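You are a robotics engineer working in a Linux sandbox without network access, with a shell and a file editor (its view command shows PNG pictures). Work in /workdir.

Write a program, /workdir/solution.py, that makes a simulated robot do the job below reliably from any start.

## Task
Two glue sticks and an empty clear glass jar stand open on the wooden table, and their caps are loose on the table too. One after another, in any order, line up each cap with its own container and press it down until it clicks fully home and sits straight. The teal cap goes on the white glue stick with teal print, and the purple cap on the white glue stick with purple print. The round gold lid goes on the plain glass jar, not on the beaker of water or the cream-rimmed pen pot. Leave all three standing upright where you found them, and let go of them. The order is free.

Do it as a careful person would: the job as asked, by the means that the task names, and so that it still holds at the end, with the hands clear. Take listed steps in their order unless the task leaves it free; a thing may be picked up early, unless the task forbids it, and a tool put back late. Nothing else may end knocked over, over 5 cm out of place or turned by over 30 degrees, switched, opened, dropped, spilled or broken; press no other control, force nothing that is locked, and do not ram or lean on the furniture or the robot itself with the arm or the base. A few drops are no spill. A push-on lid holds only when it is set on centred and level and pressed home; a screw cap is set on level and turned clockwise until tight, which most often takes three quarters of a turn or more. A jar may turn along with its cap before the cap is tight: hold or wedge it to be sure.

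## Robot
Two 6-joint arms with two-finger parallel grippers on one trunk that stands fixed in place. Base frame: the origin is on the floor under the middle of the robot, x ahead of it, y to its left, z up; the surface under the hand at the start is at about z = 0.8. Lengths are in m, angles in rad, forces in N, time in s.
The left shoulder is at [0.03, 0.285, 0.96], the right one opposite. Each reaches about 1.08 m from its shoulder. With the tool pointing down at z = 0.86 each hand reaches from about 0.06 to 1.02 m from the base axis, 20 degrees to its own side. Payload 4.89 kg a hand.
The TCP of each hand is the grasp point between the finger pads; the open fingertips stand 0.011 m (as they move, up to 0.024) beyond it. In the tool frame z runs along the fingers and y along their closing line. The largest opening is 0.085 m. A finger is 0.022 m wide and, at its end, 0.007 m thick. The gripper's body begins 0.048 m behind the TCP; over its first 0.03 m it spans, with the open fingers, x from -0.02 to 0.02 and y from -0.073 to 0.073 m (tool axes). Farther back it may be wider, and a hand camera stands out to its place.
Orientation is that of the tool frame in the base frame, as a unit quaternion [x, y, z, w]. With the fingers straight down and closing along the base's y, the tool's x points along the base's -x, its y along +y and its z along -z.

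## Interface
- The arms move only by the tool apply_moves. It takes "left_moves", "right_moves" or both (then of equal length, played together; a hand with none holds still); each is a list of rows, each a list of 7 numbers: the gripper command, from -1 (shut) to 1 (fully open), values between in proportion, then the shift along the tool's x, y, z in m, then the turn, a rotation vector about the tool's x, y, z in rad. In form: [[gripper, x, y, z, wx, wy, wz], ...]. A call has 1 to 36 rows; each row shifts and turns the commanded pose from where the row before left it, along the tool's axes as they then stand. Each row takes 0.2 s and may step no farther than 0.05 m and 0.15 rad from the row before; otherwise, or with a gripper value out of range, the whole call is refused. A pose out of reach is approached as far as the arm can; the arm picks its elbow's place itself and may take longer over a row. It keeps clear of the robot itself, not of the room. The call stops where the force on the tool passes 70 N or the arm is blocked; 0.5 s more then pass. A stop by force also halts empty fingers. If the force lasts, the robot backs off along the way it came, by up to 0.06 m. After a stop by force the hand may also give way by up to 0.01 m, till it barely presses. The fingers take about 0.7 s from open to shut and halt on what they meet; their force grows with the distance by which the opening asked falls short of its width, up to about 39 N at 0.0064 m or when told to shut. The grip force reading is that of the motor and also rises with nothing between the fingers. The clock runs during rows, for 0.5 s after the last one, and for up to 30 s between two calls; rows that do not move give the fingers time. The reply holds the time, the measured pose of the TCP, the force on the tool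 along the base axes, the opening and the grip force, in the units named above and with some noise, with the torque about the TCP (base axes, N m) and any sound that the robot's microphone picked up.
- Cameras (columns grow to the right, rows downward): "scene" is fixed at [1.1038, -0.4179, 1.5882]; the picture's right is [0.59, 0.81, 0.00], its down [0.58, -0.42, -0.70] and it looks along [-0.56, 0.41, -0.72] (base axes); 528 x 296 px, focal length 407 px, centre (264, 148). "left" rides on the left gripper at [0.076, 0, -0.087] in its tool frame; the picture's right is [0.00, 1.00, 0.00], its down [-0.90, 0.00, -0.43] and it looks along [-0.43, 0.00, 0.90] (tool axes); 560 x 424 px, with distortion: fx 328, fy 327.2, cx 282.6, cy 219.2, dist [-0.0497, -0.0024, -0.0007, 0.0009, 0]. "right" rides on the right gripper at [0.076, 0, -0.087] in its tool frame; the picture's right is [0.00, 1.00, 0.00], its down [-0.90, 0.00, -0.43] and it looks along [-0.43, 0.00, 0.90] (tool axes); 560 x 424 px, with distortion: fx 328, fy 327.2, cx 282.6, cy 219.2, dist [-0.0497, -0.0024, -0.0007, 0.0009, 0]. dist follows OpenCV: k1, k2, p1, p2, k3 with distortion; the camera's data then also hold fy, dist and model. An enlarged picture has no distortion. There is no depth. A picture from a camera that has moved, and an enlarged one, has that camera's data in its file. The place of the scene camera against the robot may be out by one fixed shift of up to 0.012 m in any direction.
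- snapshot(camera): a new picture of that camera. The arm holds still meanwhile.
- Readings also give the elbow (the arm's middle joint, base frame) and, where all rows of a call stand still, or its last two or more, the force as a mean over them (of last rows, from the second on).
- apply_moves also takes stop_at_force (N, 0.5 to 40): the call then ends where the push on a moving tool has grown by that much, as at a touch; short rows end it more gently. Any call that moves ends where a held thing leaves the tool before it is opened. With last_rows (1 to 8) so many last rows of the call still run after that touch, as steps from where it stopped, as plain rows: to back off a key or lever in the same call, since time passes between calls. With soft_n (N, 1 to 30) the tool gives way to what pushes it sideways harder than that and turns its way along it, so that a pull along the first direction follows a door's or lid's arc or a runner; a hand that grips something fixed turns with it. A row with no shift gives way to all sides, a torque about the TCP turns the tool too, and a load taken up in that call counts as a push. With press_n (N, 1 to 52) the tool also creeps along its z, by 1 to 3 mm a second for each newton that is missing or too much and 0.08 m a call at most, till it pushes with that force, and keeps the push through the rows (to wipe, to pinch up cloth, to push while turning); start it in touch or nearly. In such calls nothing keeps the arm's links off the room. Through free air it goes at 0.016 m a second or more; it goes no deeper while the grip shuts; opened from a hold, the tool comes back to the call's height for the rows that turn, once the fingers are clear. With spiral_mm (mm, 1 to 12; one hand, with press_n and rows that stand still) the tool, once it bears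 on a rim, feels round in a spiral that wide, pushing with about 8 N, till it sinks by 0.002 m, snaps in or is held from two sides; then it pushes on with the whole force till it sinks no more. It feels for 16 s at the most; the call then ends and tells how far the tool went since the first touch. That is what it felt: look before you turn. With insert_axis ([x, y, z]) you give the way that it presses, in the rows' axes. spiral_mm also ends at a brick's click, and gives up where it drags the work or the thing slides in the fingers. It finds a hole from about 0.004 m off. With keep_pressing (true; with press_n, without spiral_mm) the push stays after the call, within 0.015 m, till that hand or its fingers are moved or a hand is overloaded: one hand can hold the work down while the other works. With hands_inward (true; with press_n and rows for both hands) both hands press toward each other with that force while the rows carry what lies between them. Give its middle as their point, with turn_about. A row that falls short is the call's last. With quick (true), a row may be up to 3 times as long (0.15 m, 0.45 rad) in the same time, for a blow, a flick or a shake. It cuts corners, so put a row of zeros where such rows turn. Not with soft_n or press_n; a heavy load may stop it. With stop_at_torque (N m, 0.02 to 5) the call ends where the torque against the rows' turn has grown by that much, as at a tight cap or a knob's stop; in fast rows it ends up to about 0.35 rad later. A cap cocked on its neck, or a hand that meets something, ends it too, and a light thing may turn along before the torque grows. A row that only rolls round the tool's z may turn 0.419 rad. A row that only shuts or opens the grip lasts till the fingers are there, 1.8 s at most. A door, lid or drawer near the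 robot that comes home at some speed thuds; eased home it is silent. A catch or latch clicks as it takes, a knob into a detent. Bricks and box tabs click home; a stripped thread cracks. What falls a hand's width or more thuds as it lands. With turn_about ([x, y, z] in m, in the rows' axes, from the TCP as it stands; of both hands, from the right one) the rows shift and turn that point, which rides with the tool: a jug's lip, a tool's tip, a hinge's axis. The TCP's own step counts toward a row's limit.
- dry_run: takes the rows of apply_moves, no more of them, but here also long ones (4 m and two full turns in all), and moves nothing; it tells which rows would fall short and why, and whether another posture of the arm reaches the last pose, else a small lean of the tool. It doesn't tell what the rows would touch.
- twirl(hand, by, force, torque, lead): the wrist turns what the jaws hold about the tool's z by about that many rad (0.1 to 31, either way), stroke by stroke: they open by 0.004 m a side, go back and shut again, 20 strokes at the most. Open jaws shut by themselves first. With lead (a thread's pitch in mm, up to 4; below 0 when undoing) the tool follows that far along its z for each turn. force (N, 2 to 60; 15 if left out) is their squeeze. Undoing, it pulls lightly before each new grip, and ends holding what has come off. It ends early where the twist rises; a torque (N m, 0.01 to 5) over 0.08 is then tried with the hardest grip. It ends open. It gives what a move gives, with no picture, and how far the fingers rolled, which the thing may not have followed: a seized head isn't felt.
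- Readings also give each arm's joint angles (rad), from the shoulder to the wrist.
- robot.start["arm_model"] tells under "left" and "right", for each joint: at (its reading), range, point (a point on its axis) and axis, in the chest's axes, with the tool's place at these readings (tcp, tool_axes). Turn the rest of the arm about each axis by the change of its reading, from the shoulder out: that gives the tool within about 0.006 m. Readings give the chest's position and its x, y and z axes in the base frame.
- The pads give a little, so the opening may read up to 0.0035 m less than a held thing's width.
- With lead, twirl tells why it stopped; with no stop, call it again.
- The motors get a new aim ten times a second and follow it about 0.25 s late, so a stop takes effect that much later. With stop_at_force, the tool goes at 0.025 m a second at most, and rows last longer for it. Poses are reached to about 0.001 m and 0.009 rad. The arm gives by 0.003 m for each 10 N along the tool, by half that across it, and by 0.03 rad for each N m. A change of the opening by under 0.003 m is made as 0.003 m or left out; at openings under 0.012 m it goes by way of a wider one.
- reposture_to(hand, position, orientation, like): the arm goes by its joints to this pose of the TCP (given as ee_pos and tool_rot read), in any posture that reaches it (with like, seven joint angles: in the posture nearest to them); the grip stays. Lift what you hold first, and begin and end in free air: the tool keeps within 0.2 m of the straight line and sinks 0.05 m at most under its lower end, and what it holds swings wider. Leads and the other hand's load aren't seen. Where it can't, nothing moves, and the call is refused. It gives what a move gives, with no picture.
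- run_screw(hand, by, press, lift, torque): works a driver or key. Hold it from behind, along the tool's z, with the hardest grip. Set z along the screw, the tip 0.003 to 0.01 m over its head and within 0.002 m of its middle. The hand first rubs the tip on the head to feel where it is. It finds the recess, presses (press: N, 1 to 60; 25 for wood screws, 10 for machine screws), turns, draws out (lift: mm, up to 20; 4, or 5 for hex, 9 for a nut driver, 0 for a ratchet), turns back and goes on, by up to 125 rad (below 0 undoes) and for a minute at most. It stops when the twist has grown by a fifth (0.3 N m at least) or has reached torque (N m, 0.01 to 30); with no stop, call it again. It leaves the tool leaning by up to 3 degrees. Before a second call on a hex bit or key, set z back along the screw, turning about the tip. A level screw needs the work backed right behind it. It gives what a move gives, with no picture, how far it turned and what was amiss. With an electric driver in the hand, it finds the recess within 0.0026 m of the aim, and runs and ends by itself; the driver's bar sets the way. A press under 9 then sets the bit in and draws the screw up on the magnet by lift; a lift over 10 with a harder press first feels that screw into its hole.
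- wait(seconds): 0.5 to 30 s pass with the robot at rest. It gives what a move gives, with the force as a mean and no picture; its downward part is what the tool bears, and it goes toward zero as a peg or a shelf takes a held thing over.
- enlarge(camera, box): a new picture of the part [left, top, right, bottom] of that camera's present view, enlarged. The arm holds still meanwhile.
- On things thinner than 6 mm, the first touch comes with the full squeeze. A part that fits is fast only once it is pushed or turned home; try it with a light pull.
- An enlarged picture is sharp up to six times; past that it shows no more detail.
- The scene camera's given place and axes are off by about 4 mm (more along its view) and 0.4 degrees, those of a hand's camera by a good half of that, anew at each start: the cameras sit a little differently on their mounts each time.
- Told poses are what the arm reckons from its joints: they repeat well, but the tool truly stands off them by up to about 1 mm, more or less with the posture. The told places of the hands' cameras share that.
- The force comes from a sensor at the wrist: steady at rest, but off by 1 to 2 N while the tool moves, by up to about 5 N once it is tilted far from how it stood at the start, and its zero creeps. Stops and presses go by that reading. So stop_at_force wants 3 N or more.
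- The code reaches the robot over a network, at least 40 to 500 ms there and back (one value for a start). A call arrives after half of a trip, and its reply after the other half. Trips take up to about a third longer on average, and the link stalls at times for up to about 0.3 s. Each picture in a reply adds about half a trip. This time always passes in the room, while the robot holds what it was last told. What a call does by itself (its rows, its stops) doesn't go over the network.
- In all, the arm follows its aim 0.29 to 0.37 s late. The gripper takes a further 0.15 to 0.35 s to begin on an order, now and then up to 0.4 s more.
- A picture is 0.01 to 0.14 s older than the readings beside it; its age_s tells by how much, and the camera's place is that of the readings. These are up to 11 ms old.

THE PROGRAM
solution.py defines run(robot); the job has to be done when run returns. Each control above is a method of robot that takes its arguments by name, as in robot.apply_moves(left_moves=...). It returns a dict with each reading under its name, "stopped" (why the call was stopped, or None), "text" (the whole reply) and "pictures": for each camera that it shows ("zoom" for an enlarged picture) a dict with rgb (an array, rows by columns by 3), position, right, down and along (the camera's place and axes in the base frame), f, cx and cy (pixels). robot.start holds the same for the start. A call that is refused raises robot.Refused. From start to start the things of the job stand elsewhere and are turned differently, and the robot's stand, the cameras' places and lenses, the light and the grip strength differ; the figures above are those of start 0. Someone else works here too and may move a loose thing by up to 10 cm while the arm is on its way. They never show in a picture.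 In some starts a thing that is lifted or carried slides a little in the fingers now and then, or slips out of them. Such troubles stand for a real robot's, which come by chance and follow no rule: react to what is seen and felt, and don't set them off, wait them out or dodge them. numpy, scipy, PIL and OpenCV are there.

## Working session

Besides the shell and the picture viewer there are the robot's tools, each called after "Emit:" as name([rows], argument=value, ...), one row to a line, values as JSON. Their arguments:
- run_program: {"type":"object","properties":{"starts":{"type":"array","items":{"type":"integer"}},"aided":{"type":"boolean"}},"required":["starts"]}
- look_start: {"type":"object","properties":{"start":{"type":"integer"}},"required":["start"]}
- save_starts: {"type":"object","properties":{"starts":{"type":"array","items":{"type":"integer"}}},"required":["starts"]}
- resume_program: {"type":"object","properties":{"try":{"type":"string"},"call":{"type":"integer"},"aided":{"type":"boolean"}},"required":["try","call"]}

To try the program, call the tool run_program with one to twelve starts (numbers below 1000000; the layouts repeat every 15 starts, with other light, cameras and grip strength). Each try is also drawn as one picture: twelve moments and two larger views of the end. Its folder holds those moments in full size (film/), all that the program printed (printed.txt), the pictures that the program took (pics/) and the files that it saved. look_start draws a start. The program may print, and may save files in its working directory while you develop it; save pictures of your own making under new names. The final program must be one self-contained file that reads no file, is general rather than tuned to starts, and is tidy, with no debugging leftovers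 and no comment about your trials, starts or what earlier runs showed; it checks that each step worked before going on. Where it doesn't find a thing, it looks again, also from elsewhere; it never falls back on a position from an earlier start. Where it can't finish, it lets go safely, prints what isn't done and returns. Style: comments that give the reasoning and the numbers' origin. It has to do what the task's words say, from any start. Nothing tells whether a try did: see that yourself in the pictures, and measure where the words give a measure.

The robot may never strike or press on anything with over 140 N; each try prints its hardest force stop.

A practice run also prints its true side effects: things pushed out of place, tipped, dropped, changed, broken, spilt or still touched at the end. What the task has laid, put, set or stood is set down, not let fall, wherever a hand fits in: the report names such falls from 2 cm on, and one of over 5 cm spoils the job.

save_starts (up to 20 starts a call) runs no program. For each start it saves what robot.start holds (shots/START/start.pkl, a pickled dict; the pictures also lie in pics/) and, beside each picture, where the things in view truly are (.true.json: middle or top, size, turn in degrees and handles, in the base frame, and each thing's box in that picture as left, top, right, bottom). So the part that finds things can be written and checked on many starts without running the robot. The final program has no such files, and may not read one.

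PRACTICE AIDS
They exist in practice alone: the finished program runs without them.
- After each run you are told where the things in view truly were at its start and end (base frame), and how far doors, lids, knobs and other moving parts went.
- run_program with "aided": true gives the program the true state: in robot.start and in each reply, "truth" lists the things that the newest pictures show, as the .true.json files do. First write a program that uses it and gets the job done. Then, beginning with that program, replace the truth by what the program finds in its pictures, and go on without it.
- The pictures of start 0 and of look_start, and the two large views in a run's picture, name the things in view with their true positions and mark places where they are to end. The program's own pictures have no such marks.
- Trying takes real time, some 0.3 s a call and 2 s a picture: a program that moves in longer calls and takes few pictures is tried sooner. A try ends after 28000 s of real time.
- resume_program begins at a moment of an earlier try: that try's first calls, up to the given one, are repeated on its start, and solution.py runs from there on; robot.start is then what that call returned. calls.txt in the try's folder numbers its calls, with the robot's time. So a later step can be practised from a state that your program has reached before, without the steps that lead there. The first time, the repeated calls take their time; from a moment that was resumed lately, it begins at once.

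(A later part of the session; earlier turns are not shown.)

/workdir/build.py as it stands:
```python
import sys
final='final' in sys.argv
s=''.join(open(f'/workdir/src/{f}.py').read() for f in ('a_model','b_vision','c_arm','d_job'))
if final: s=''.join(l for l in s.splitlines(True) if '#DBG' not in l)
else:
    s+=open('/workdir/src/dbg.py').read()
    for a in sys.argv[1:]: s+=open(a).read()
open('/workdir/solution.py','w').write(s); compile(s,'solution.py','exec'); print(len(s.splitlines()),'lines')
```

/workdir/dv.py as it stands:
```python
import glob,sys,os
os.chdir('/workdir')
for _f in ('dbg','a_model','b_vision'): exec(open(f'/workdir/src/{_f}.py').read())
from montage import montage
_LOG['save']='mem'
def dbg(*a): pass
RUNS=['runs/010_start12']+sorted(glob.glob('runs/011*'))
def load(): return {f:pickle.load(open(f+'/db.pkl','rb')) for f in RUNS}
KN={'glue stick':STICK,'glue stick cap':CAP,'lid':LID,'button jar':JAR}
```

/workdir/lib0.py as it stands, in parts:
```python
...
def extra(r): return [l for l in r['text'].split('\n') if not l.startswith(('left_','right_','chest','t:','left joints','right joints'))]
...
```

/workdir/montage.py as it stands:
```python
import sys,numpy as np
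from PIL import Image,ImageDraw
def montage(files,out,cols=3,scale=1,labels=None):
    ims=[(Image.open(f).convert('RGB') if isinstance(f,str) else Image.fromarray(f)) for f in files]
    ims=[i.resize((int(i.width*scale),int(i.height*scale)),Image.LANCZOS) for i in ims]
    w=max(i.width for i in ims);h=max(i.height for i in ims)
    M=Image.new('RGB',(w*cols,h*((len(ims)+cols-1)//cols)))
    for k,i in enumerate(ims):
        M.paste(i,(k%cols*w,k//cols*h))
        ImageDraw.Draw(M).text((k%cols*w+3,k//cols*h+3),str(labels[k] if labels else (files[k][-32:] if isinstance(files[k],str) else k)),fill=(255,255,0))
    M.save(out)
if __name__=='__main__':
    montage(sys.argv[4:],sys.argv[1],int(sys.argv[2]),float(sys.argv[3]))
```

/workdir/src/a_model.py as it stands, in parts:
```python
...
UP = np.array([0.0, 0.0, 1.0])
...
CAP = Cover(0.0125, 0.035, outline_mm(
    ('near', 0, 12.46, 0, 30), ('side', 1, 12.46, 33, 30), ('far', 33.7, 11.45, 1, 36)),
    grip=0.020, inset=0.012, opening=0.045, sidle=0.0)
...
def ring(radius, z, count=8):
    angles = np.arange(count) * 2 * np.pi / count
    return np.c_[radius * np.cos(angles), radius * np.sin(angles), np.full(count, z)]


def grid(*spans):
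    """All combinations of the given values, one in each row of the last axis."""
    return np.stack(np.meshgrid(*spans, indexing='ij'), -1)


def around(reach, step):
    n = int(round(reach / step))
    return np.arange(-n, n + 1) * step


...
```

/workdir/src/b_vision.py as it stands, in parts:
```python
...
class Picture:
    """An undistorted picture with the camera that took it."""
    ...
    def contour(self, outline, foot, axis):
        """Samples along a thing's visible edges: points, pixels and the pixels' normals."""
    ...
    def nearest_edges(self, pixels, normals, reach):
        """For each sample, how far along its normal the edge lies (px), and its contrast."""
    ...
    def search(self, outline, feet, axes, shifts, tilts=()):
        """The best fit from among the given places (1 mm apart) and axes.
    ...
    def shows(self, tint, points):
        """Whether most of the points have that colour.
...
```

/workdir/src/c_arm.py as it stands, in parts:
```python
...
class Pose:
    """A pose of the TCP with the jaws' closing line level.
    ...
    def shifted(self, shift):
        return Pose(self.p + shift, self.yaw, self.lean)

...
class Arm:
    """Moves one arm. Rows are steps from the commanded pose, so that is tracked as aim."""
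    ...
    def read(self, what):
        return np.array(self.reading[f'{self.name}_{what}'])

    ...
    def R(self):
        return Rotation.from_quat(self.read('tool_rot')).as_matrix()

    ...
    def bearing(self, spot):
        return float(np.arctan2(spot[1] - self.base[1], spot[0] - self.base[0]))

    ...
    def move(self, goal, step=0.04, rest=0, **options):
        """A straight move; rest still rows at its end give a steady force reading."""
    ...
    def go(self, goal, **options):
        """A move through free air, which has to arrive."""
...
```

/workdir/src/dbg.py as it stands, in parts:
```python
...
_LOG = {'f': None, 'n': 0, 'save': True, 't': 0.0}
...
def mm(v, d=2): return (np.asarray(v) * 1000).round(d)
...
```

```bash
cd /workdir && cut -c1-170 runs/013_start0/log.txt | grep -v -e green -e learn | head -150
```

```text
[5]       TRUTH glue stick (0.872, -0.08, 0.844) 0
[5]       TRUTH glue stick (0.477, -0.325, 0.844) 0
[5]       TRUTH button jar (0.719, -0.016, 0.852) 0
[5]       TRUTH glue stick cap (0.502, -0.177, 0.817) 0
[5]       TRUTH glue stick cap (0.622, -0.056, 0.817) 0
[16]       TRUTH lid (0.891, 0.127, 0.813) 0
[30] places jar [(0.72, -0.018, 1.3), (0.896, 0.126, 0.72), (0.28, -0.354, 0.54), (0.656, -0.386, 0.52)]
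[34]  sight right jar 1 0.37 [719.39 -14.07 799.23]
[34]    mount [-0.1  0.  -0.2 -0.  -0.1  0. ] 799.74 foot [719.47 -14.09  -0.  ]
[34] places gold lid [(0.888, 0.118, 0.76)]
[43]  sight left gold lid 2 0.49 [890.62 126.1  800.59]
[43]    mount [ 0.1 -0.   0.2  0.   0.1 -0. ] 800.26 foot [890.62 126.09   0.  ]
[43] places teal glue stick [(0.872, -0.082, 0.67)]
[52]  sight right teal glue stick 3 0.5 [872.5  -77.31 801.26]
[52]    mount [-0.1  0.  -0.2  0.  -0.  -0. ] 799.82 foot [872.97 -77.5    0.01]
[52] places teal cap [(0.62, -0.058, 0.81)]
[55]  sight right teal cap 4 0.54 [623.05 -54.3  798.61]
[55]    mount [-0.1  0.  -0.3 -0.  -0.2  0. ] 799.66 foot [622.73 -54.27  -0.04]
[55] places purple glue stick [(0.476, -0.326, 0.56), (0.868, -0.078, 0.18)]
[59]  sight right purple glue stick 5 0.54 [ 477.66 -323.15  800.62]
[59]    mount [-0.1  0.  -0.3 -0.  -0.2  0. ] 799.69 foot [ 477.97 -323.34    0.01]
[59] places purple cap [(0.5, -0.174, 0.83)]
[62]  sight right purple cap 6 0.56 [ 502.51 -174.31  800.01]
[62]    mount [-0.1  0.  -0.3 -0.  -0.2  0. ] 799.71 foot [ 502.62 -174.33    0.01]
[62] plan left lean 0.12 swing 0.0
[69]  sight left jar 7 0.55 [718.49 -17.32 801.74]
[69]    mount [ 0.1  0.   0.4 -0.   0.1  0. ] 800.47 foot [718.54 -17.55   0.02]
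[73]  sight left jar 8 0.47 [719.94 -17.71 801.08]
[73]    mount [ 0.6  0.9  0.3 -0.6  0.4 -0.1] 800.49 foot [719.41 -16.69   0.02]
[76]  sight left gold lid 9 0.49 [890.77 126.63 800.2 ]
[76]    mount [ 0.6  0.9  0.3 -0.7  0.3 -0.2] 800.5 foot [890.96 127.02  -0.02]
[80]  sight left gold lid 10 0.53 [891.44 126.88 800.05]
[80]    mount [ 0.6  0.9  0.2 -1.3  0.2 -0.3] 800.49 foot [891.17 127.03  -0.04]
[80] plan left lean 0.12 swing 0.0
[89]  sight left gold lid 11 0.55 [891.44 126.49 800.68]
[89]    mount [ 1.2  1.3  0.9  0.2 -1.4 -0.9] 800.11 foot [891.21 126.96  -0.02]
[98] grip 0.0848 39.1 [-1.47 -0.29  1.36]
[98]       TRUTH lid (0.891, 0.126, 0.813) 0
[98]  gauge 12 0.48 [-0.79 -0.37 -0.03] [ 7. -0. -1.] 0.0848
[98]    bias [ 0.17  0.   -0.21] [-7.  0.  1.] foot [ 0.52 -0.36 24.83] moved [ 0.18 -1.28  0.31]
[103]   HEARD thud
[103]   STOP stopped in row 4 (left hand): the held thing left the tool; the commanded pose is now the measured one F [0.5 1.3 0.2]
[103] SETBACK the gold lid left the fingers
[105] plan right lean 0.12 swing -0.25
[113]       TRUTH lid (0.889, 0.114, 0.813) 0
[113]  sight right teal glue stick 14 0.5 [872.29 -77.04 800.93]
[113]    mount [-0.1  0.  -0.2 -0.  -0.2 -0.1] 799.73 foot [872.92 -77.35   0.03]
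[117]  sight right teal glue stick 15 0.51 [870.66 -77.56 801.19]
[117]    mount [ 0.5 -1.1 -0.4  0.7  0.2 -0. ] 799.76 foot [871.75 -78.4    0.04]
[121]  sight right teal cap 16 0.53 [621.88 -55.36 798.76]
[121]    mount [ 0.5 -1.1 -0.5  0.7  0.1 -0.1] 799.71 foot [621.61 -55.4   -0.07]
[124]  sight right teal cap 17 0.52 [621.79 -54.77 798.61]
[124]    mount [ 0.6 -1.1 -0.6  0.5  0.3 -0.2] 799.65 foot [621.58 -55.31  -0.09]
[124] plan right lean 0.12 swing 0.0
[134]  sight right teal cap 18 0.49 [621.96 -55.24 799.43]
[134]    mount [ 1.  -0.9 -0.3  1.1 -0.7 -0.3] 799.37 foot [621.61 -55.31  -0.09]
[140] grip 0.0252 38.4 [-0.44  1.27  1.6 ]
[140]       TRUTH glue stick cap (0.621, -0.055, 0.818) 0
[140]  gauge 19 0.45 [-0.58  0.02  0.85] [-25.   0.   3.] 0.0252
[140]    bias [ 0.09 -0.03 -0.53] [25. -0. -3.] foot [ 2.24 -0.01 33.45] moved [-0.4   1.59 -0.25]
[146]       TRUTH glue stick cap (0.872, -0.08, 0.96) 0
[146]  gauge 21 0.46 [0.3  0.04 0.27] [-8. -0.  1.] 0.0252
[149]       TRUTH glue stick cap (0.871, -0.079, 0.912) 0
[149]  under 22 0.49 [-0.51 -0.34 -0.08] lean 0.123
[149]  gauge 23 0.45 [ 0.18 -0.1  -0.12] [ 4. -0. -0.] 0.0252
[153]     ease 90.5 [0.19 0.57 0.56] [ 0.2 -0.6 -0.4] [0.07 0.05 0.02]
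[155]     ease 90.5 [-0.41 -0.23  0.56] [ 0.4 -0.3 -0.5] [0.05 0.07 0.01]
[156]     ease 90.5 [-0.31 -0.53 -0.74] [ 0.2  0.  -0.4] [0.01 0.04 0.01]
[158]     ease 90.5 [0.09 0.47 0.16] [ 0.6 -0.2 -0.6] [0.04 0.09 0.  ]
[159]     ease 90.5 [0.19 0.47 0.16] [ 0.3 -0.5 -0.7] [0.07 0.05 0.01]
[161]     ease 89.0 [ 0.49 -0.83 -0.24] [ 0.4 -0.6 -0.6] [0.09 0.06 0.02]
[162]     ease 89.0 [-0.31 -0.23 -0.24] [ 0.2 -0.2 -0.6] [0.02 0.01 0.02]
[164]     ease 89.0 [0.09 0.47 0.66] [ 0.2 -0.5 -0.7] [0.08 0.03 0.  ]
[166]     ease 89.0 [ 0.19  0.47 -0.34] [ 0.3 -0.2 -0.5] [0.04 0.06 0.  ]
[167]     ease 89.0 [-0.31 -0.43 -0.34] [ 0.3  0.  -0.5] [-0.01  0.06 -0.01]
[169]     ease 87.5 [0.29 0.17 0.26] [ 0.5 -0.4 -0.3] [0.05 0.08 0.01]
[170]     ease 87.5 [0.29 0.17 0.26] [ 0.5 -0.4 -0.4] [0.05 0.09 0.02]
[172]     ease 87.5 [-0.41 -0.43 -0.34] [ 0.5 -0.3 -0.5] [0.04 0.09 0.01]
[173]     ease 87.5 [0.39 0.37 0.56] [ 0.6 -0.7 -0.6] [0.11 0.08 0.02]
[175]     ease 87.5 [-0.41 -0.63 -0.34] [ 0.5 -0.4 -0.6] [0.07 0.07 0.01]
[177]     ease 86.0 [ 0.29  0.37 -0.14] [ 0.7 -0.3 -0.6] [0.06 0.09 0.01]
[178]     ease 86.0 [-0.31 -0.33  0.06] [ 0.6 -0.3 -0.3] [0.05 0.1  0.02]
[180]     ease 86.0 [0.39 0.37 0.06] [-0.1  0.  -0.4] [ 0.   -0.02  0.02]
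[181]     ease 86.0 [-0.21 -0.63  0.26] [ 0.5 -0.1 -0.7] [0.02 0.07 0.01]
[183]     ease 86.0 [-0.51  0.77  0.06] [ 0.4 -0.1 -0.7] [0.02 0.07 0.  ]
[184]     ease 84.5 [ 0.19  0.07 -0.54] [ 0.4  0.1 -0.5] [-0.02  0.07  0.02]
[186]     ease 83.0 [0.19 0.07 0.96] [ 0.3  0.2 -0.5] [-0.04  0.07  0.01]
[188]     ease 81.5 [-0.21 -0.63  0.16] [0.5 0.2 1.1] [0.06 0.02 0.02]
[189]     ease 81.5 [0.19 0.27 0.16] [ 0.2 -0.9  2.5] [0.11 0.04 0.03]
[191]     ease 81.5 [0.19 0.27 0.16] [ 0.  -0.9  2.3] [0.12 0.02 0.04]
[192]     ease 81.5 [-0.42 -0.36  0.26] [ 0.8 -0.4  2.4] [0.11 0.07 0.02]
[194]     ease 81.5 [0.09 0.17 0.16] [ 0.  -0.7  2.2] [0.08 0.   0.03]
[195]     ease 80.0 [0.24 0.35 1.66] [ 0.  -0.3  5.5] [0.06 0.01 0.02]
[198]       TRUTH glue stick cap (0.872, -0.079, 0.911) 0
[198]  under 24 0.49 [ 0.15  0.15 -0.01] lean 0.119
[198]  gauge 25 0.45 [ 0.05 -0.04  0.36] [-4. -0.  1.] 0.0252
[202]     ease 90.5 [-0.26 -0.25  0.59] [ 0.6 -0.4 -0.5] [0.06 0.09 0.01]
[204]     ease 90.5 [-0.36 -0.45 -0.51] [ 0.7 -0.1 -0.5] [0.01 0.11 0.02]
[205]     ease 90.5 [0.44 0.35 0.39] [ 0.4 -0.3 -0.8] [0.06 0.06 0.02]
[207]     ease 90.5 [-0.06  0.05 -0.51] [ 0.6 -0.1 -0.6] [0.02 0.07 0.02]
[208]     ease 89.0 [-0.06 -0.05  0.09] [ 0.2 -0.3 -0.7] [0.04 0.03 0.02]
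[210]     ease 87.5 [-0.06 -0.15  0.39] [ 0.2  0.  -0.7] [0.01 0.02 0.  ]
[211]     ease 86.0 [-0.06 -0.05 -0.11] [ 0.6  0.  -0.6] [0.01 0.09 0.01]
[213]     ease 84.5 [-0.26  0.05 -0.21] [ 0.5  0.1 -0.4] [-0.01  0.08  0.02]
[214]     ease 83.0 [ 0.34  0.45 -0.31] [ 0.7 -0.3 -0.7] [0.06 0.11 0.02]
[216]     ease 83.0 [-0.16 -0.05  0.19] [ 0.9 -0.5 -0.5] [0.06 0.13 0.02]
[218]     ease 81.5 [-0.16 -0.15  0.09] [ 0.4  0.1 -0.5] [-0.01  0.07  0.01]
[219]     ease 80.0 [-0.16 -0.15  1.19] [ 0.2 -0.3  2.2] [0.06 0.04 0.01]
[222]  under 26 0.49 [0.03 0.17 0.03] lean 0.123
[222]  gauge 27 0.44 [-0.05  0.11 -0.09] [-0. -0.  0.] 0.0252
[226]     ease 90.5 [ 0.8   0.2  -0.12] [ 0.3  0.1 -0.8] [-0.01  0.05  0.  ]
[227]     ease 90.5 [-0.   -0.5  -0.22] [ 0.3  0.1 -1.1] [-0.01  0.05  0.  ]
[229]     ease 90.5 [-0.2   1.   -0.12] [ 0.2 -0.2 -0.4] [0.02 0.05 0.  ]
[230]     ease 90.5 [-0.   -0.8   0.78] [ 0.6  0.1 -1.4] [-0.02  0.09  0.  ]
[232]     ease 90.5 [ 0.5   0.3  -0.52] [ 0.3 -0.3 -0.9] [0.03 0.05 0.02]
[234]     ease 89.0 [-0.9   0.1  -0.02] [ 0.2  0.3 -0.8] [-0.04  0.04  0.01]
[235]     ease 89.0 [ 0.3  -0.   -0.32] [ 0.3 -0.5 -0.8] [0.07 0.04 0.02]
[237]     ease 87.5 [ 0.3  -0.4   0.38] [ 0.1 -0.2 -0.7] [0.02 0.01 0.01]
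[238]     ease 87.5 [-0.4   0.3   0.58] [ 0.2 -0.3 -0.7] [0.05 0.03 0.  ]
[240]     ease 87.5 [ 0.3  -0.4  -0.62] [ 0.8 -0.2 -1.2] [0.03 0.1  0.02]
[241]     ease 87.5 [-0.3   0.3  -0.02] [ 0.4 -0.2 -0.7] [0.03 0.05 0.01]
[243]     ease 87.5 [-0.3   0.3  -0.02] [ 0.3 -0.3 -0.9] [0.05 0.03 0.01]
[244]     ease 86.0 [ 0.7  -0.4   0.38] [ 0.5  0.3 -0.9] [-0.03  0.07  0.  ]
[246]     ease 86.0 [-0.4   0.2  -0.72] [ 0.1 -0.4 -0.6] [ 0.06 -0.01  0.01]
[248]     ease 86.0 [-0.3  -0.    0.58] [ 0.  -0.4 -0.9] [ 0.06 -0.02  0.01]
[249]     ease 86.0 [ 0.8  -0.5  -0.52] [ 0.5 -0.4 -1. ] [0.04 0.07 0.01]
[251]     ease 86.0 [-0.    0.4   0.48] [ 0.  -0.5 -1.2] [ 0.09 -0.01 -0.01]
[252]     ease 84.5 [-0.1   0.2   0.08] [ 0.  -0.3 -0.7] [ 0.05  0.02 -0.01]
[254]     ease 83.0 [-0.1  -0.   -0.22] [ 0.1 -0.2 -0.5] [0.03 0.04 0.  ]
[255]     ease 81.5 [-0.1   0.1   0.38] [-0.1  0.1 -0.7] [-0.01  0.    0.01]
[257]     ease 80.0 [-0.1  -0.1  -0.22] [-0.1  0.  -0.9] [ 0.   -0.02  0.  ]
[262]   STOP stopped in row 21 (right hand): the force on the tool changed by as much as was asked; the commanded pose now lies on the row's line, as far along as  F [-0.
[262]   rests [ 0.8  -0.2   0.78] [-0.1  0.2  0.7]
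[264]     unload [ 0.8  -0.2   0.78] [0.2 0.1 0. ]
[272]       TRUTH glue stick cap (0.872, -0.08, 0.881) 0
[272]  sight right teal glue stick 28 0.48 [871.61 -78.45 800.07]
[272]    seat 29 0.52 [-0.8  -0.61  0.49] [49. 17.]
[272]    mount [ 1.  -0.9 -0.1  1.2 -0.7 -0.3] 799.27 foot [871.71 -78.35   0.07]
[279]     press [-0.05 -0.14  2.03] [-0.4 -0.3 -0.5]
[280]     press [-0.05 -0.14  1.73] [-0.6 -0.1  2.7]
[282]     press [-0.19  0.02  1.52] [-0.3  0.1  5.8]
[284]     press [ 0.16 -0.07  1.4 ] [-0.3 -0.3 10.4]
[285]     press [0.26 0.03 1.3 ] [-0.9 -0.2 13.9]
[287]     press [0.16 0.53 1.3 ] [-0.7 -0.3 18.9]
[288]   HEARD snap
[288]     press [-0.24  0.03  0.4 ] [-2.  -1.1 20.2]
[290]     back [-0.24  0.03  0.5 ] [-1.2 -0.7 14. ]
[291]     back [-0.19  0.02  0.62] [-0.6 -0.5  7.7]
[293]     back [-0.25 -0.04  0.93] [-0.3 -0.3  1.8]
[294]     back [ 0.15 -0.64  3.33] [-0.1 -0.2 -1. ]
```

View /workdir/runs/013_start0/film.png

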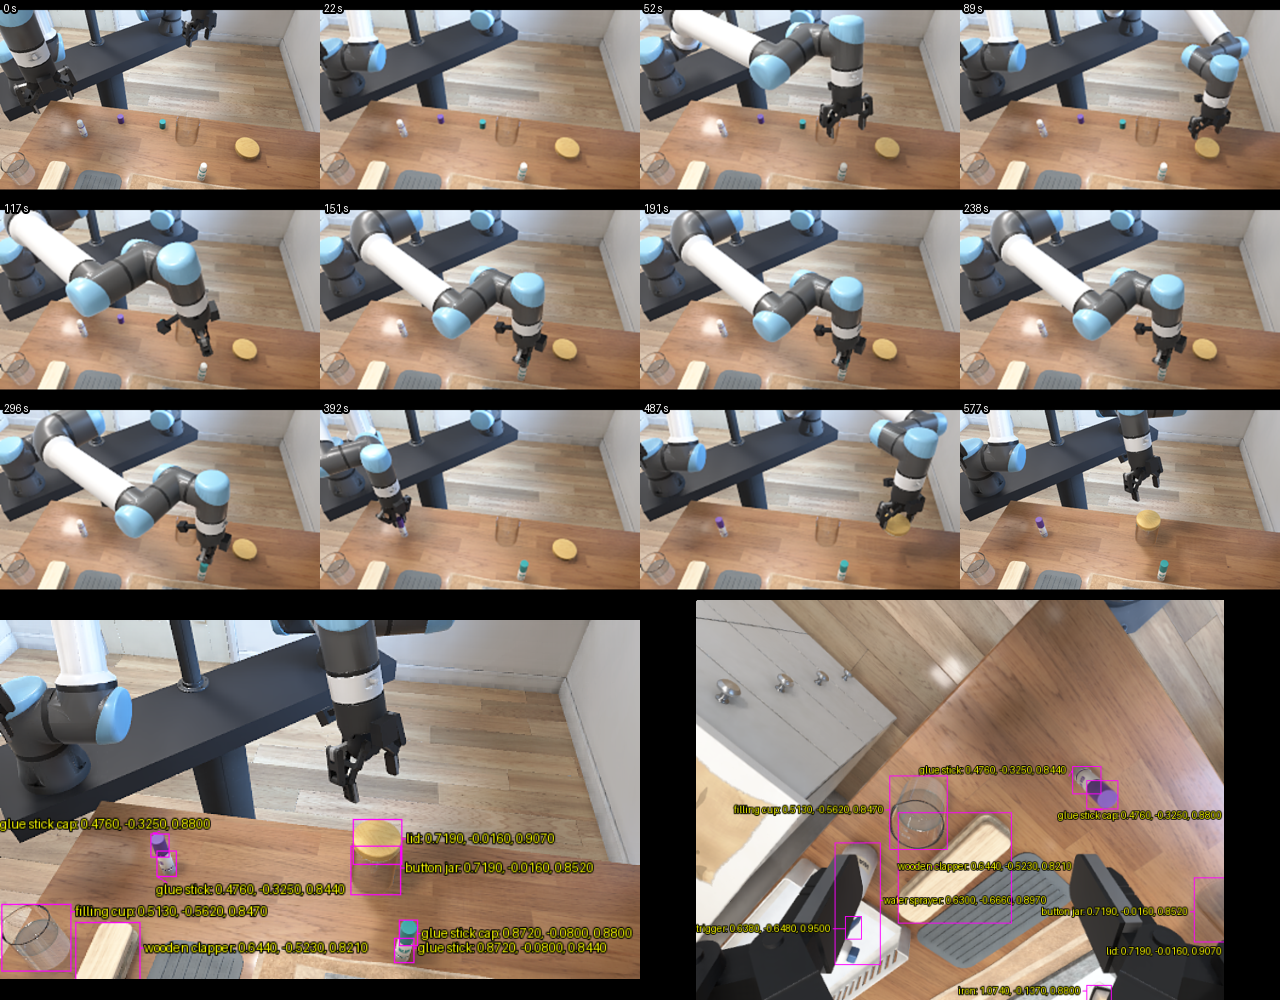

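```bash
cd /workdir && cut -c1-170 runs/013_start0/log.txt | grep -v -e green -e learn -e mount| tail -n +127 | grep -v -E "ease (9|8[4-9])" | head -110; sed -n 44,54p runs/013_start0/calls.txt | cut -c1-200; grep STOP runs/013_start0/log.txt | head -3
```

```text
[287]     press [0.16 0.53 1.3 ] [-0.7 -0.3 18.9]
[288]   HEARD snap
[288]     press [-0.24  0.03  0.4 ] [-2.  -1.1 20.2]
[290]     back [-0.24  0.03  0.5 ] [-1.2 -0.7 14. ]
[291]     back [-0.19  0.02  0.62] [-0.6 -0.5  7.7]
[293]     back [-0.25 -0.04  0.93] [-0.3 -0.3  1.8]
[294]     back [ 0.15 -0.64  3.33] [-0.1 -0.2 -1. ]
[302]       TRUTH glue stick cap (0.872, -0.08, 0.88) 0
[302]  sight right teal glue stick 30 0.56 [871.29 -78.1  800.84]
[302]    seat 31 0.59 [ 1.12 -0.29 -5.58] [ 83. -28.]
[306]  sight right teal glue stick 32 0.57 [871.69 -78.65 800.56]
[306]    seat 33 0.55 [-0.18 -0.29 -1.97] [20. 45.]
[306] plan right lean 0.0 swing 0.0
[311]  sight right purple glue stick 34 0.53 [ 476.15 -323.88  800.18]
[315]  sight right purple glue stick 35 0.5 [ 476.78 -324.3   799.79]
[318]  sight right purple cap 36 0.55 [ 501.27 -175.8   799.73]
[322]  sight right purple cap 37 0.51 [ 501.98 -175.51  798.88]
[322] plan right lean 0.0 swing 0.0
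[332]  sight right purple cap 38 0.49 [ 501.55 -175.71  799.32]
[338] grip 0.0252 39.1 [ 0.42  0.32 -0.01]
[338]       TRUTH glue stick cap (0.502, -0.177, 0.818) 0
[338]  gauge 39 0.43 [-0.58  0.51  1.37] [-26.  -0.   0.] 0.0252
[338]    bias [ 0.31 -0.04 -0.87] [26.  0. -0.] foot [ 0.22  0.47 32.2 ] moved [ 0.03  0.5  -0.5 ]
[343]       TRUTH glue stick cap (0.477, -0.325, 0.961) 0
[343]  gauge 41 0.46 [-0.42 -0.25  0.1 ] [-3. -0.  0.] 0.0248
[346]       TRUTH glue stick cap (0.476, -0.325, 0.911) 0
[346]  under 42 0.46 [-0.2 -0.   0. ] lean 0.002
[346]  gauge 43 0.44 [0.32 0.21 0.07] [ 1. -0.  0.] 0.0248
[377]     ease 83.0 [ 0.16 -0.15  0.38] [-0.3 -0.2 -0.6] [ 0.03 -0.02  0.01]
[379]     ease 81.5 [ 0.16  0.05 -0.22] [ 0.  -0.2 -0.6] [0.03 0.01 0.02]
[380]     ease 80.0 [ 0.46 -0.15  0.18] [ 0.1 -0.4 -0.7] [0.07 0.04 0.03]
[382]     ease 80.0 [-0.54  0.65  0.28] [ 0.  -0.6 -0.7] [0.08 0.01 0.02]
[384]     ease 80.0 [ 0.36 -0.25 -0.72] [-0.2 -0.3 -0.9] [0.04 0.   0.03]
[385]     ease 80.0 [-0.44 -0.85  0.18] [-0.1 -0.5 -1. ] [ 0.07 -0.01  0.  ]
[387]     ease 80.0 [-0.44  0.75 -0.02] [-0.2 -0.4 -0.9] [0.03 0.   0.01]
[392]   STOP stopped in row 21 (right hand): the force on the tool changed by as much as was asked; the commanded pose now lies on the row's line, as far along as  F [ 0.
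[392]   rests [-0.44  0.75  0.18] [ 0.1 -0.5  0.2]
[393]     unload [-0.57  0.98  0.18] [ 0.1 -0.6 -0.6]
[401]       TRUTH glue stick (0.476, -0.325, 0.844) 0
[401]       TRUTH glue stick cap (0.476, -0.325, 0.881) 0
[401]  sight right purple glue stick 44 0.45 [ 475.8  -323.7   799.64]
[401]    seat 45 0.51 [-0.92  0.09  0.65] [27.  9.]
[408]     press [-0.09  0.03  3.79] [ 0.  -0.5  0. ]
[410]     press [ 0.01 -0.07  0.59] [ 0.  -0.4 -0.2]
[411]     press [ 0.01  0.23 -0.01] [-0.1 -0.5  3. ]
[413]     press [ 0.06 -0.26 -0.31] [-0.1  0.4  9.5]
[414]     press [ 0.21 -0.   -0.41] [ 0.  -0.8 14.6]
[416]     press [ 0.26 -0.1  -0.61] [-0.4 -0.2 21.6]
[418]   HEARD snap
[418]     press [ 0.26 -0.4  -1.61] [-1.8 -0.2 24.6]
[419]     back [ 0.22 -0.25 -1.51] [-0.9 -2.3 15.4]
[421]     back [-0.79  0.6  -1.11] [ 1.3 -1.1  5.2]
[422]     back [ 0.01  0.03 -0.01] [-0.2 -0.7 -0.4]
[430]       TRUTH glue stick cap (0.476, -0.325, 0.88) 0
[430]  sight right purple glue stick 46 0.59 [ 476.2  -323.59  801.  ]
[430]    seat 47 0.58 [-0.89  0.36 -0.46] [ 47. -24.]
[434]  sight right purple glue stick 48 0.54 [ 476.3  -323.86  800.92]
[434]    seat 49 0.54 [-0.03 -0.03 -2.8 ] [41. 61.]
[434] plan left lean 0.0 swing -1.25
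[442]  sight left jar 50 0.55 [719.67 -16.39 800.91]
[446]  sight left jar 51 0.48 [719.14 -16.3  801.01]
[450]  sight left gold lid 52 0.07 [818.56  67.65 800.39]
[454]  sight left gold lid 53 0.05 [812.43  65.9  797.72]
[454] MOVED? gold lid
[461] places gold lid [(0.885, 0.106, 0.78)]
[464]  sight left gold lid 54 0.49 [889.47 113.28 800.05]
[467]  sight left gold lid 55 0.53 [889.82 114.36 799.59]
[467] plan left lean 0.12 swing 0.0
[476]  sight left gold lid 56 0.55 [889.47 114.19 799.92]
[484] grip 0.0848 39.6 [-0.43 -0.46  1.43]
[484]       TRUTH lid (0.89, 0.113, 0.813) 0
[484]  gauge 57 0.5 [-1.73 -0.55  0.08] [ 6. -0. -1.] 0.0848
[484]    bias [ 0.14  0.   -0.16] [-6.  0.  1.] foot [ 0.56 -0.55 24.92] moved [ 1.05 -1.66  0.28]
[490]       TRUTH lid (0.719, -0.016, 0.964) 0
[490]  gauge 59 0.47 [-0.42  0.02  0.04] [ 0.  0. -0.] 0.0848
[493]       TRUTH lid (0.719, -0.016, 0.924) 0
[493]  under 60 0.48 [-0.12 -0.05 -0.05] lean 0.122
[493]  gauge 61 0.45 [-0.07  0.36  0.19] [ 1.  0. -0.] 0.0848
[497]     ease 107.2 [-0.13  0.4  -0.1 ] [0.  0.7 0.6] [-0.09  0.03  0.  ]
[499]     ease 107.2 [ 0.57 -0.3   0.1 ] [-0.1  0.7  0.5] [-0.08  0.01  0.  ]
[500]     ease 107.2 [-0.93 -0.4  -0.2 ] [ 0.2 -0.3 -0.3] [0.05 0.04 0.01]
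[502]     ease 107.2 [0.37 0.2  0.3 ] [0.3 0.5 0.5] [-0.06  0.08 -0.02]
[503]     ease 107.2 [0.37 0.2  0.3 ] [0.1 0.4 0.4] [-0.05  0.04 -0.01]
[505]     ease 105.7 [-0.13 -0.6  -0.4 ] [0.1 0.8 0.2] [-0.09  0.04 -0.01]
[506]     ease 105.7 [-0.43  0.8  -0.6 ] [0.1 0.8 0. ] [-0.1   0.03 -0.01]
[508]     ease 105.7 [ 0.47 -0.    0.5 ] [-0.5  1.1 -0.3] [-0.14 -0.05 -0.01]
[510]     ease 105.7 [-0.53 -1.    0.4 ] [-0.3  1.  -0.3] [-0.14 -0.03 -0.01]
[511]     ease 105.7 [0.37 0.1  0.3 ] [-0.2  0.9  0. ] [-0.12 -0.01 -0.02]
[513]     ease 104.2 [-0.13  0.9  -0.4 ] [ 0.3  0.5 -0.3] [-0.06  0.07  0.  ]
[514]     ease 104.2 [-0.33 -0.6  -0.4 ] [ 0.6  0.8 -0.7] [-0.12  0.09 -0.02]
[516]     ease 104.2 [ 0.37  0.1  -0.  ] [ 0.3  0.3 -0.2] [-0.04  0.05 -0.02]
[517]     ease 104.2 [ 0.37  0.1  -0.  ] [ 0.   0.2 -0.5] [-0.02  0.01 -0.01]
[519]     ease 104.2 [-0.33 -0.7   0.3 ] [ 0.   0.6 -0.6] [-0.09  0.01 -0.02]
[520]     ease 102.7 [ 0.37  0.4  -0.7 ] [0.3 0.5 0.4] [-0.06  0.07 -0.02]
[522]     ease 102.7 [0.47 0.2  0.2 ] [0.6 0.6 0.1] [-0.08  0.1  -0.02]
[524]     ease 102.7 [-0.93  0.1   0.2 ] [ 0.4  0.6 -0.1] [-0.08  0.08 -0.02]
[525]     ease 102.7 [-0.13 -0.4   0.1 ] [0.2 0.9 0.1] [-0.13  0.05 -0.01]
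[527]     ease 102.7 [0.67 0.3  0.1 ] [ 0.5  0.9 -0.1] [-0.14  0.08 -0.04]
[528]     ease 101.2 [-0.53  0.2  -0.2 ] [ 0.8  0.8 -0.2] [-0.11  0.12 -0.03]
[530]     ease 101.2 [ 0.17 -0.4  -0.5 ] [0.5 1.  0.2] [-0.13  0.09 -0.04]
[531]     ease 101.2 [ 0.17 -0.3   0.5 ] [0.4 1.2 0.2] [-0.16  0.06 -0.04]
[533]     ease 101.2 [-0.43  0.2  -0.3 ] [ 0.9  1.1 -0.3] [-0.14  0.13 -0.04]
[534]     ease 101.2 [ 0.37 -0.   -0.  ] [0.8 0.9 0.5] [-0.11  0.13 -0.05]
[538]   STOP stopped in row 10 (left hand): the force on the tool changed by as much as was asked; the commanded pose now lies on the row's line, as far along as t F [0.3
[538]   rests [0.37 0.1  0.8 ] [0.3 0.6 1.6]
[539]     unload [0.4  0.24 0.89] [0.5 0.7 0.5]
[550]       TRUTH lid (0.719, -0.016, 0.908) 0
[550]  sight left jar 62 0.49 [719.24 -16.45 800.84]
[550]    seat 63 0.57 [ 0.06  0.07 -0.59] [-3.  4.]
[556]     press [-0.01 -0.56  2.33] [ 0.  -0.2  0.6]
44 83.4 s apply_moves
45 88.6 s apply_moves
46 88.9 s enlarge
47 91.8 s apply_moves
48 93.5 s apply_moves
49 95.7 s apply_moves
50 97.9 s apply_moves
51 98.2 s enlarge
52 100.9 s apply_moves
53 102.6 s apply_moves
54 104.6 s apply_moves
[103]   STOP stopped in row 4 (left hand): the held thing left the tool; the commanded pose is now the measured one F [0.5 1.3 0.2]
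[262]   STOP stopped in row 21 (right hand): the force on the tool changed by as much as was asked; the commanded pose now lies on the row's line, as far along as  F [-0.1  0.2  0.7]
[392]   STOP stopped in row 21 (right hand): the force on the tool changed by as much as was asked; the commanded pose now lies on the row's line, as far along as  F [ 0.1 -0.5  0.2]
```

```bash
cd /workdir/runs/013_start0 && ls fit* | wc -l && python3 ../../montage.py ../../v/a.png 4 0.68 fit011.jpg fit012.jpg fit019.jpg fit022.jpg fit023.jpg fit028.jpg fit029.jpg $(ls fit* | tail -10 | head -5)
```

```text
67
```

View /workdir/v/a.png

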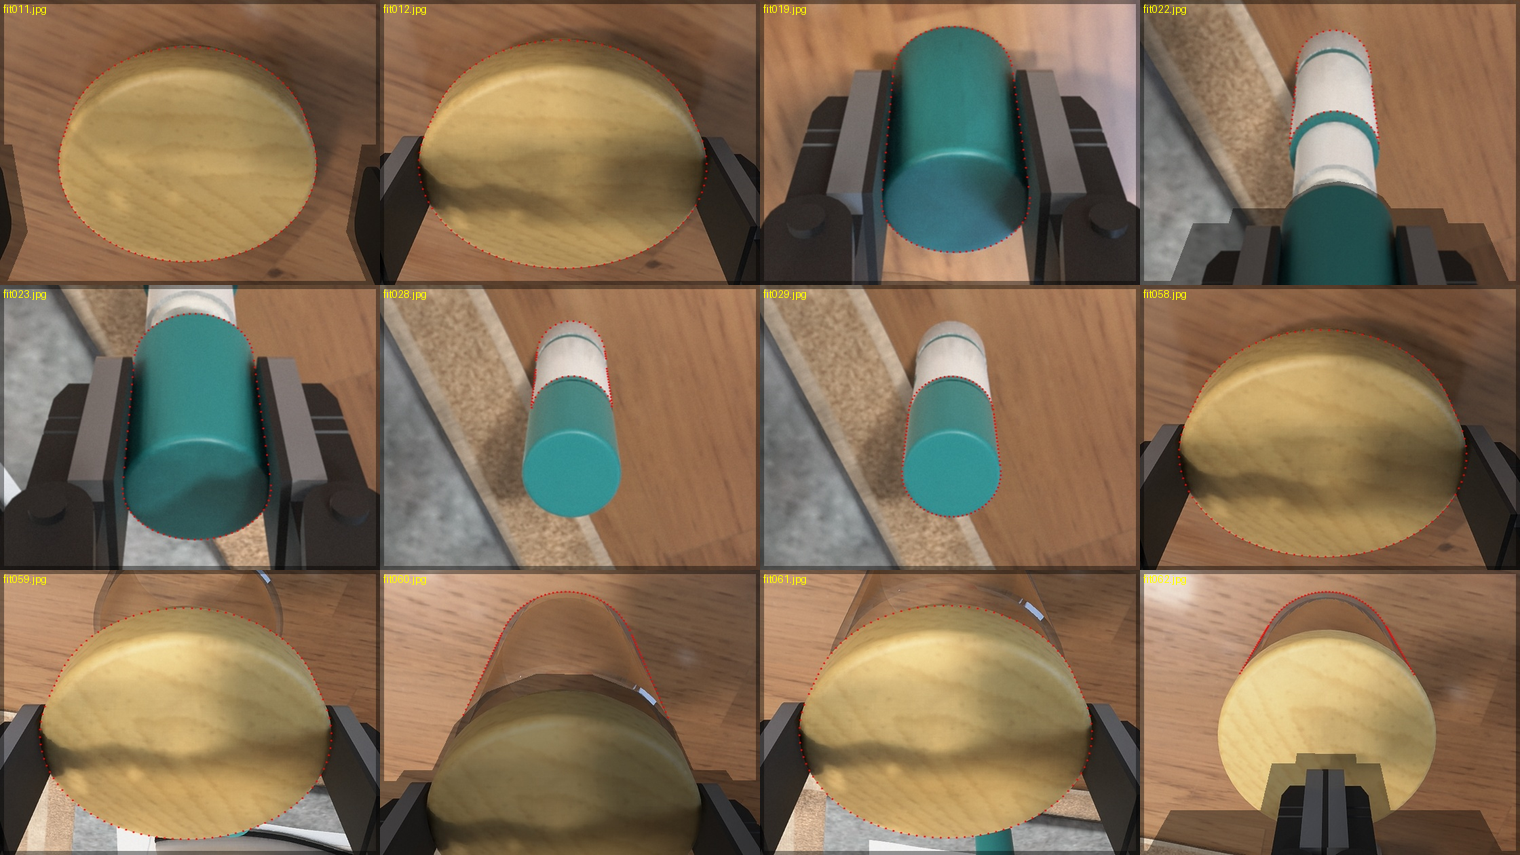

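```bash
cd /workdir && cat > x1.py <<'EOF'
def run(robot):
    a=Arm(robot,'left'); P=np.array([.75,.05,.93]); b=a.bearing(P); g=Pose(P,b,0.12); a.go(g)
    B=np.array([g.heading,np.cross(UP,g.heading),UP]); out={}
    for k,n in enumerate('rtz'):
        a.move(g); L=[]
        for s in np.r_[np.arange(1,13),np.arange(11,-7,-1)]*.0002:
            a.move(g.shifted(B[k]*s)); L.append(np.r_[s,B@(a.p-g.p)])
        out[n]=np.array(L); print(n,'cmd',mm(out[n][:,0],1)); 
        for j in range(3): print('  ',mm(out[n][:,1+j],1))
    for d in ([0,0,.003],[0,0,.003],[0,.002,.003],[0,.002,.003],[0,-.002,.003],[0,-.002,.003],[.002,0,.003],[.002,0,.003],[-.002,0,.003],[0,0,.01],[0,0,.01]):
        a.move(g.shifted(d@B)); e0=B@(a.p-a.aim.p); a.move(g); e=B@(a.p-g.p); a.reading=robot.wait(seconds=2); print(d,mm(e0,1),mm(e,1),mm(B@(a.p-g.p),1))
EOF
python3 build.py x1.py
```

```text
1088 lines
```

Emit:
run_program(starts=[0], aided=true)

```text
start 0: the program ran to its end; ended at 168 s after 127 calls; force stops 0; side effects: none; picture: runs/014_start0/film.png
truly, at the start (base frame, m): glue stick middle [0.872, -0.08, 0.844], turned 48.0 degrees; glue stick middle [0.477, -0.325, 0.844], turned 10.0 degrees; button jar middle [0.719, -0.016, 0.852], turned 70.0 degrees; filling cup middle [0.513, -0.562, 0.847], turned 45.0 degrees; trigger middle [0.638, -0.648, 0.95], turned to -0.0 degrees (shut 0.0, open 17.0); wooden clapper middle [0.644, -0.523, 0.821], turned -42.0 degrees; glue stick cap middle [0.502, -0.177, 0.817], turned -135.0 degrees; glue stick cap middle [0.622, -0.056, 0.817], turned -135.0 degrees; silicone iron rest middle [0.764, -0.445, 0.803], turned -45.0 degrees; water sprayer middle [0.63, -0.666, 0.897], turned -115.0 degrees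; lid middle [0.891, 0.127, 0.813], turned -135.0 degrees
truly, at the end (base frame, m): glue stick middle [0.872, -0.08, 0.844], turned 48.0 degrees; glue stick middle [0.477, -0.325, 0.844], turned 10.0 degrees; button jar middle [0.719, -0.016, 0.852], turned 70.0 degrees; glue stick cap middle [0.622, -0.056, 0.817], turned -135.0 degrees; lid middle [0.891, 0.127, 0.813], turned -135.0 degrees; filling cup middle [0.513, -0.562, 0.847], turned 45.0 degrees; trigger middle [0.638, -0.648, 0.95], turned to -0.0 degrees (shut 0.0, open 17.0); wooden clapper middle [0.644, -0.523, 0.821], turned -42.0 degrees; glue stick cap middle [0.502, -0.177, 0.817], turned -135.0 degrees; silicone iron rest middle [0.764, -0.445, 0.803], turned -45.0 degrees; water sprayer middle [0.63, -0.666, 0.897], turned -115.0 degrees; iron middle [1.074, -0.137, 0.88], turned -147.0 degrees; wool pressing mat middle [1.099, -0.174, 0.81], turned -135.0 degrees; cream muslin middle [1.113, -0.178, 0.817], its own corners [[1.136, -0.001, 0.817], [0.94, -0.207, 0.817], [1.092, -0.351, 0.817], [1.283, -0.152, 0.817]], 100% lying open; towel middle [1.109, -0.178, 0.802], its own corners [[1.193, 0.219, 0.802], [0.716, -0.263, 0.802], [1.023, -0.577, 0.802], [1.503, -0.092, 0.802]], 100% lying open; torn freezer paper middle [1.125, -0.16, 0.817], its own corners [[1.14, 0.033, 0.818], [0.889, -0.212, 0.818], [1.098, -0.377, 0.818], [1.366, -0.089, 0.818]], 100% lying open
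truly, parts that move: trigger turns from 0 (shut) to 17 (open) degrees: -0 at the start, -0 to -0 on the way, -0 at the end
r cmd [ 0.2  0.4  0.6  0.8  1.   1.2  1.4  1.6  1.8  2.   2.2  2.4  2.2  2.   1.8  1.6  1.4  1.2  1.   0.8  0.6  0.4  0.2  0.  -0.2 -0.4 -0.6 -0.8 -1.  -1.2]
   [-0.2 -0.2  0.6  0.7  0.7  0.7  1.5  1.6  1.6  1.6  1.6  2.2  2.3  2.3  2.3  1.5  1.5  1.5  1.5  1.4  0.7  0.7  0.7  0.1  0.2  0.1  0.1 -0.8 -0.8 -0.8]
   [-0.8 -0.8 -0.6 -0.4 -0.4 -0.4 -0.8 -0.7 -0.7 -0.7 -0.7 -1.  -0.8 -0.8 -0.8 -0.4 -0.4 -0.4 -0.4 -0.6 -0.3 -0.4 -0.4 -0.4 -0.6 -0.5 -0.5 -0.3 -0.4 -0.4]
   [0.6 0.6 0.3 0.4 0.4 0.4 0.4 0.4 0.4 0.4 0.4 0.6 0.8 0.7 0.7 0.7 0.7 0.7 0.7 0.7 0.8 0.7 0.7 0.7 0.5 0.6 0.6 0.3 0.2 0.2]
t cmd [ 0.2  0.4  0.6  0.8  1.   1.2  1.4  1.6  1.8  2.   2.2  2.4  2.2  2.   1.8  1.6  1.4  1.2  1.   0.8  0.6  0.4  0.2  0.  -0.2 -0.4 -0.6 -0.8 -1.  -1.2]
   [0.2 0.2 0.5 0.5 0.5 0.5 0.5 0.5 0.5 0.5 0.5 0.4 0.5 0.5 0.5 0.5 0.5 0.3 0.3 0.3 0.3 0.3 0.2 0.3 0.3 0.2 0.3 0.  0.1 0.1]
   [-0.8 -0.8  0.1  0.1  0.1  0.1  0.1  1.4  1.3  1.3  1.3  1.4  1.3  1.3  1.3  1.3  1.3  0.4  0.4  0.4  0.5  0.5 -0.8 -0.8 -0.8 -0.7 -0.8 -1.6 -1.5 -1.5]
   [0.2 0.2 0.2 0.2 0.2 0.2 0.2 0.1 0.1 0.1 0.1 0.1 0.1 0.1 0.1 0.1 0.1 0.3 0.3 0.3 0.3 0.3 0.2 0.2 0.2 0.2 0.2 0.2 0.2 0.2]
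z cmd [ 0.2  0.4  0.6  0.8  1.   1.2  1.4  1.6  1.8  2.   2.2  2.4  2.2  2.   1.8  1.6  1.4  1.2  1.   0.8  0.6  0.4  0.2  0.  -0.2 -0.4 -0.6 -0.8 -1.  -1.2]
   [0.2 0.2 0.3 0.3 0.3 0.3 0.3 0.2 0.2 0.2 0.3 0.3 0.2 0.2 0.2 0.2 0.2 0.2 0.2 0.1 0.2 0.2 0.2 0.2 0.2 0.2 0.2 0.2 0.2 0.2]
   [-0.4 -0.4 -0.8 -0.8 -0.8 -0.8 -0.8 -0.4 -0.4 -0.4 -0.5 -0.5 -0.4 -0.4 -0.4 -0.4 -0.4 -0.7 -0.7 -0.6 -0.7 -0.7 -0.7 -0.6 -0.7 -0.7 -0.7 -0.7 -0.6 -0.6]
   [ 0.2  0.2  1.1  1.1  1.1  1.1  1.1  2.2  2.2  2.2  2.2  2.2  2.2  2.2  2.2  2.2  2.2  1.2  1.2  1.2  1.2  1.2  0.1  0.1  0.1  0.1  0.1 -0.8 -0.8 -0.8]
[0, 0, 0.003] [-0.  -0.6  0.4] [ 0.2 -0.7  0.4] [ 0.2 -0.7  0.4]
[0, 0, 0.003] [ 0.2 -0.6  0.4] [ 0.2 -0.7  0.5] [ 0.2 -0.7  0.5]
[0, 0.002, 0.003] [ 0.7 -0.1  0.5] [ 0.3 -0.5  0.3] [ 0.3 -0.4  0.3]
[0, 0.002, 0.003] [ 0.6 -0.3  0.7] [ 0.1 -0.4  0.4] [ 0.1 -0.3  0.5]
[0, -0.002, 0.003] [ 0.1 -0.2  0.1] [ 0.3 -0.3  0.2] [ 0.2 -0.4  0.2]
[0, -0.002, 0.003] [-0.1 -0.6  0.3] [ 0.3 -0.5  0.1] [ 0.3 -0.6  0.1]
[0.002, 0, 0.003] [ 0.1 -0.8  0.2] [ 0.1 -0.6  0. ] [ 0.2 -0.7  0.2]
[0.002, 0, 0.003] [ 0.1 -0.9  0.4] [ 0.1 -0.5  0.4] [-0.  -0.6  0.4]
[-0.002, 0, 0.003] [-0.1 -0.3  0.4] [ 0.  -0.4  0.5] [-0.1 -0.4  0.5]
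[0, 0, 0.01] [ 0.  -0.7  0.5] [ 0.1 -0.6  0.4] [ 0.1 -0.6  0.4]
[0, 0, 0.01] [ 0.1 -0.8  0.2] [-0.2 -0.5 -0.2] [-0.2 -0.7 -0.1]
```

```bash
cd /workdir
ls runs/013_start0/pics | sed -n '1,12p;50,58p'; ls runs/013_start0/pics | wc -l; cat runs/013_start0/pics/$(ls runs/013_start0/pics | grep zoom | grep json | head -1)
```

```text
000_left.json
000_left.png
000_right.json
000_right.png
000_scene.json
000_scene.png
003_left.json
003_left.png
006_left.json
006_left.png
009_left.json
009_left.png
073_zoom.png
076_zoom.json
076_zoom.png
078_zoom.json
078_zoom.png
081_zoom.json
081_zoom.png
086_zoom.json
086_zoom.png
138
{"position": [0.6009, 0.001, 1.1022], "right": [0.1519, 0.9884, 0.0015], "down": [0.7266, -0.1126, 0.6778], "along": [0.67, -0.1018, -0.7353], "f": 619.8, "cx": 284.8, "cy": 401.0, "age_s": 0.125}
```

```bash
cd /workdir && cat >> dv.py <<'EOF'
import json
from PIL import Image
def pics(run,cam='zoom'):
    out=[]
    for f in sorted(glob.glob(f'runs/{run}/pics/*_{cam}.json')):
        d=json.load(open(f)); d['rgb']=np.array(Image.open(f[:-4]+'png').convert('RGB')); d['file']=f[-13:-5]; out.append(d)
    return out
EOF
cat > t4.py <<'EOF'
exec(open('dv.py').read())
P=[d for d in pics('013_start0') if d['f']>1000]
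ims=[]
for d in P:
    pic=Picture(d); R=np.array([[0,1,0],[-.903,0,-.43],[-.43,0,.903]]).T@pic.axes; R=R.T
    p=pic.eye-R@[.076,0,-.087]; foot=p+R@[.001,0,.033]
    if not (pic.shows('teal',foot+ring(.005,.035)) or pic.shows('purple',foot+ring(.005,.035))): continue
    F=pic.search(CAP.outline,foot+grid(around(.003,.001),around(.003,.001),[0]),[UP],np.diag([.003,.003,.003]))
    if F.quality<.3: continue
    pts,px,n=pic.contour(CAP.outline,F.foot,UP); sh,c=pic.nearest_edges(px,n,4); sc=pic.f/.13/1000
    print(d['file'],round(d['f']),mm(F.foot),mm((F.foot-p)@R)); print('   near',(sh[:30:2]/sc*100).round().astype(int),'side',(sh[30:60:2]/sc*100).round().astype(int),'far',(sh[60::2]/sc*100).round().astype(int))
    ims.append(_LOG['last'])
montage([ims[0],ims[2],ims[-3],ims[-1]],'v/a.png',2,1.4)
EOF
python3 t4.py
```

```text
229_zoom 1003 [ 477.61 -322.75  941.69] [-0.49  1.45 33.07]
   near [ 4  5  8  5  4  5  5  1  4  3  1  1 -2 -4 -8] side [-21 -14 -12  -7  -2  -7   5  39  -5 -14 -15 -17 -11 -12 -13] far [-39 -35  12   8   6   3   3   4   4   3   1   0  -3  -5  -5  -2 -33 -53]
232_zoom 1003 [ 476.91 -322.82  891.73] [-0.52  1.52 33.17]
   near [-3 -2  0 -1  0  1  5 24  8  4  3  3  1 -1  1] side [ -6  -1  -5  -1  -5  -5  -5  32   2 -11 -14 -12 -18 -18 -21] far [-52 -47  -1  -2   0   0  -1   2   3   2   4   3   0  -1   2   9 -16 -38]Traceback (most recent call last):
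  File "/workdir/t4.py", line 13, in <module>
    montage([ims[0],ims[2],ims[-3],ims[-1]],'v/a.png',2,1.4)
                    ~~~^^^
IndexError: list index out of range
```

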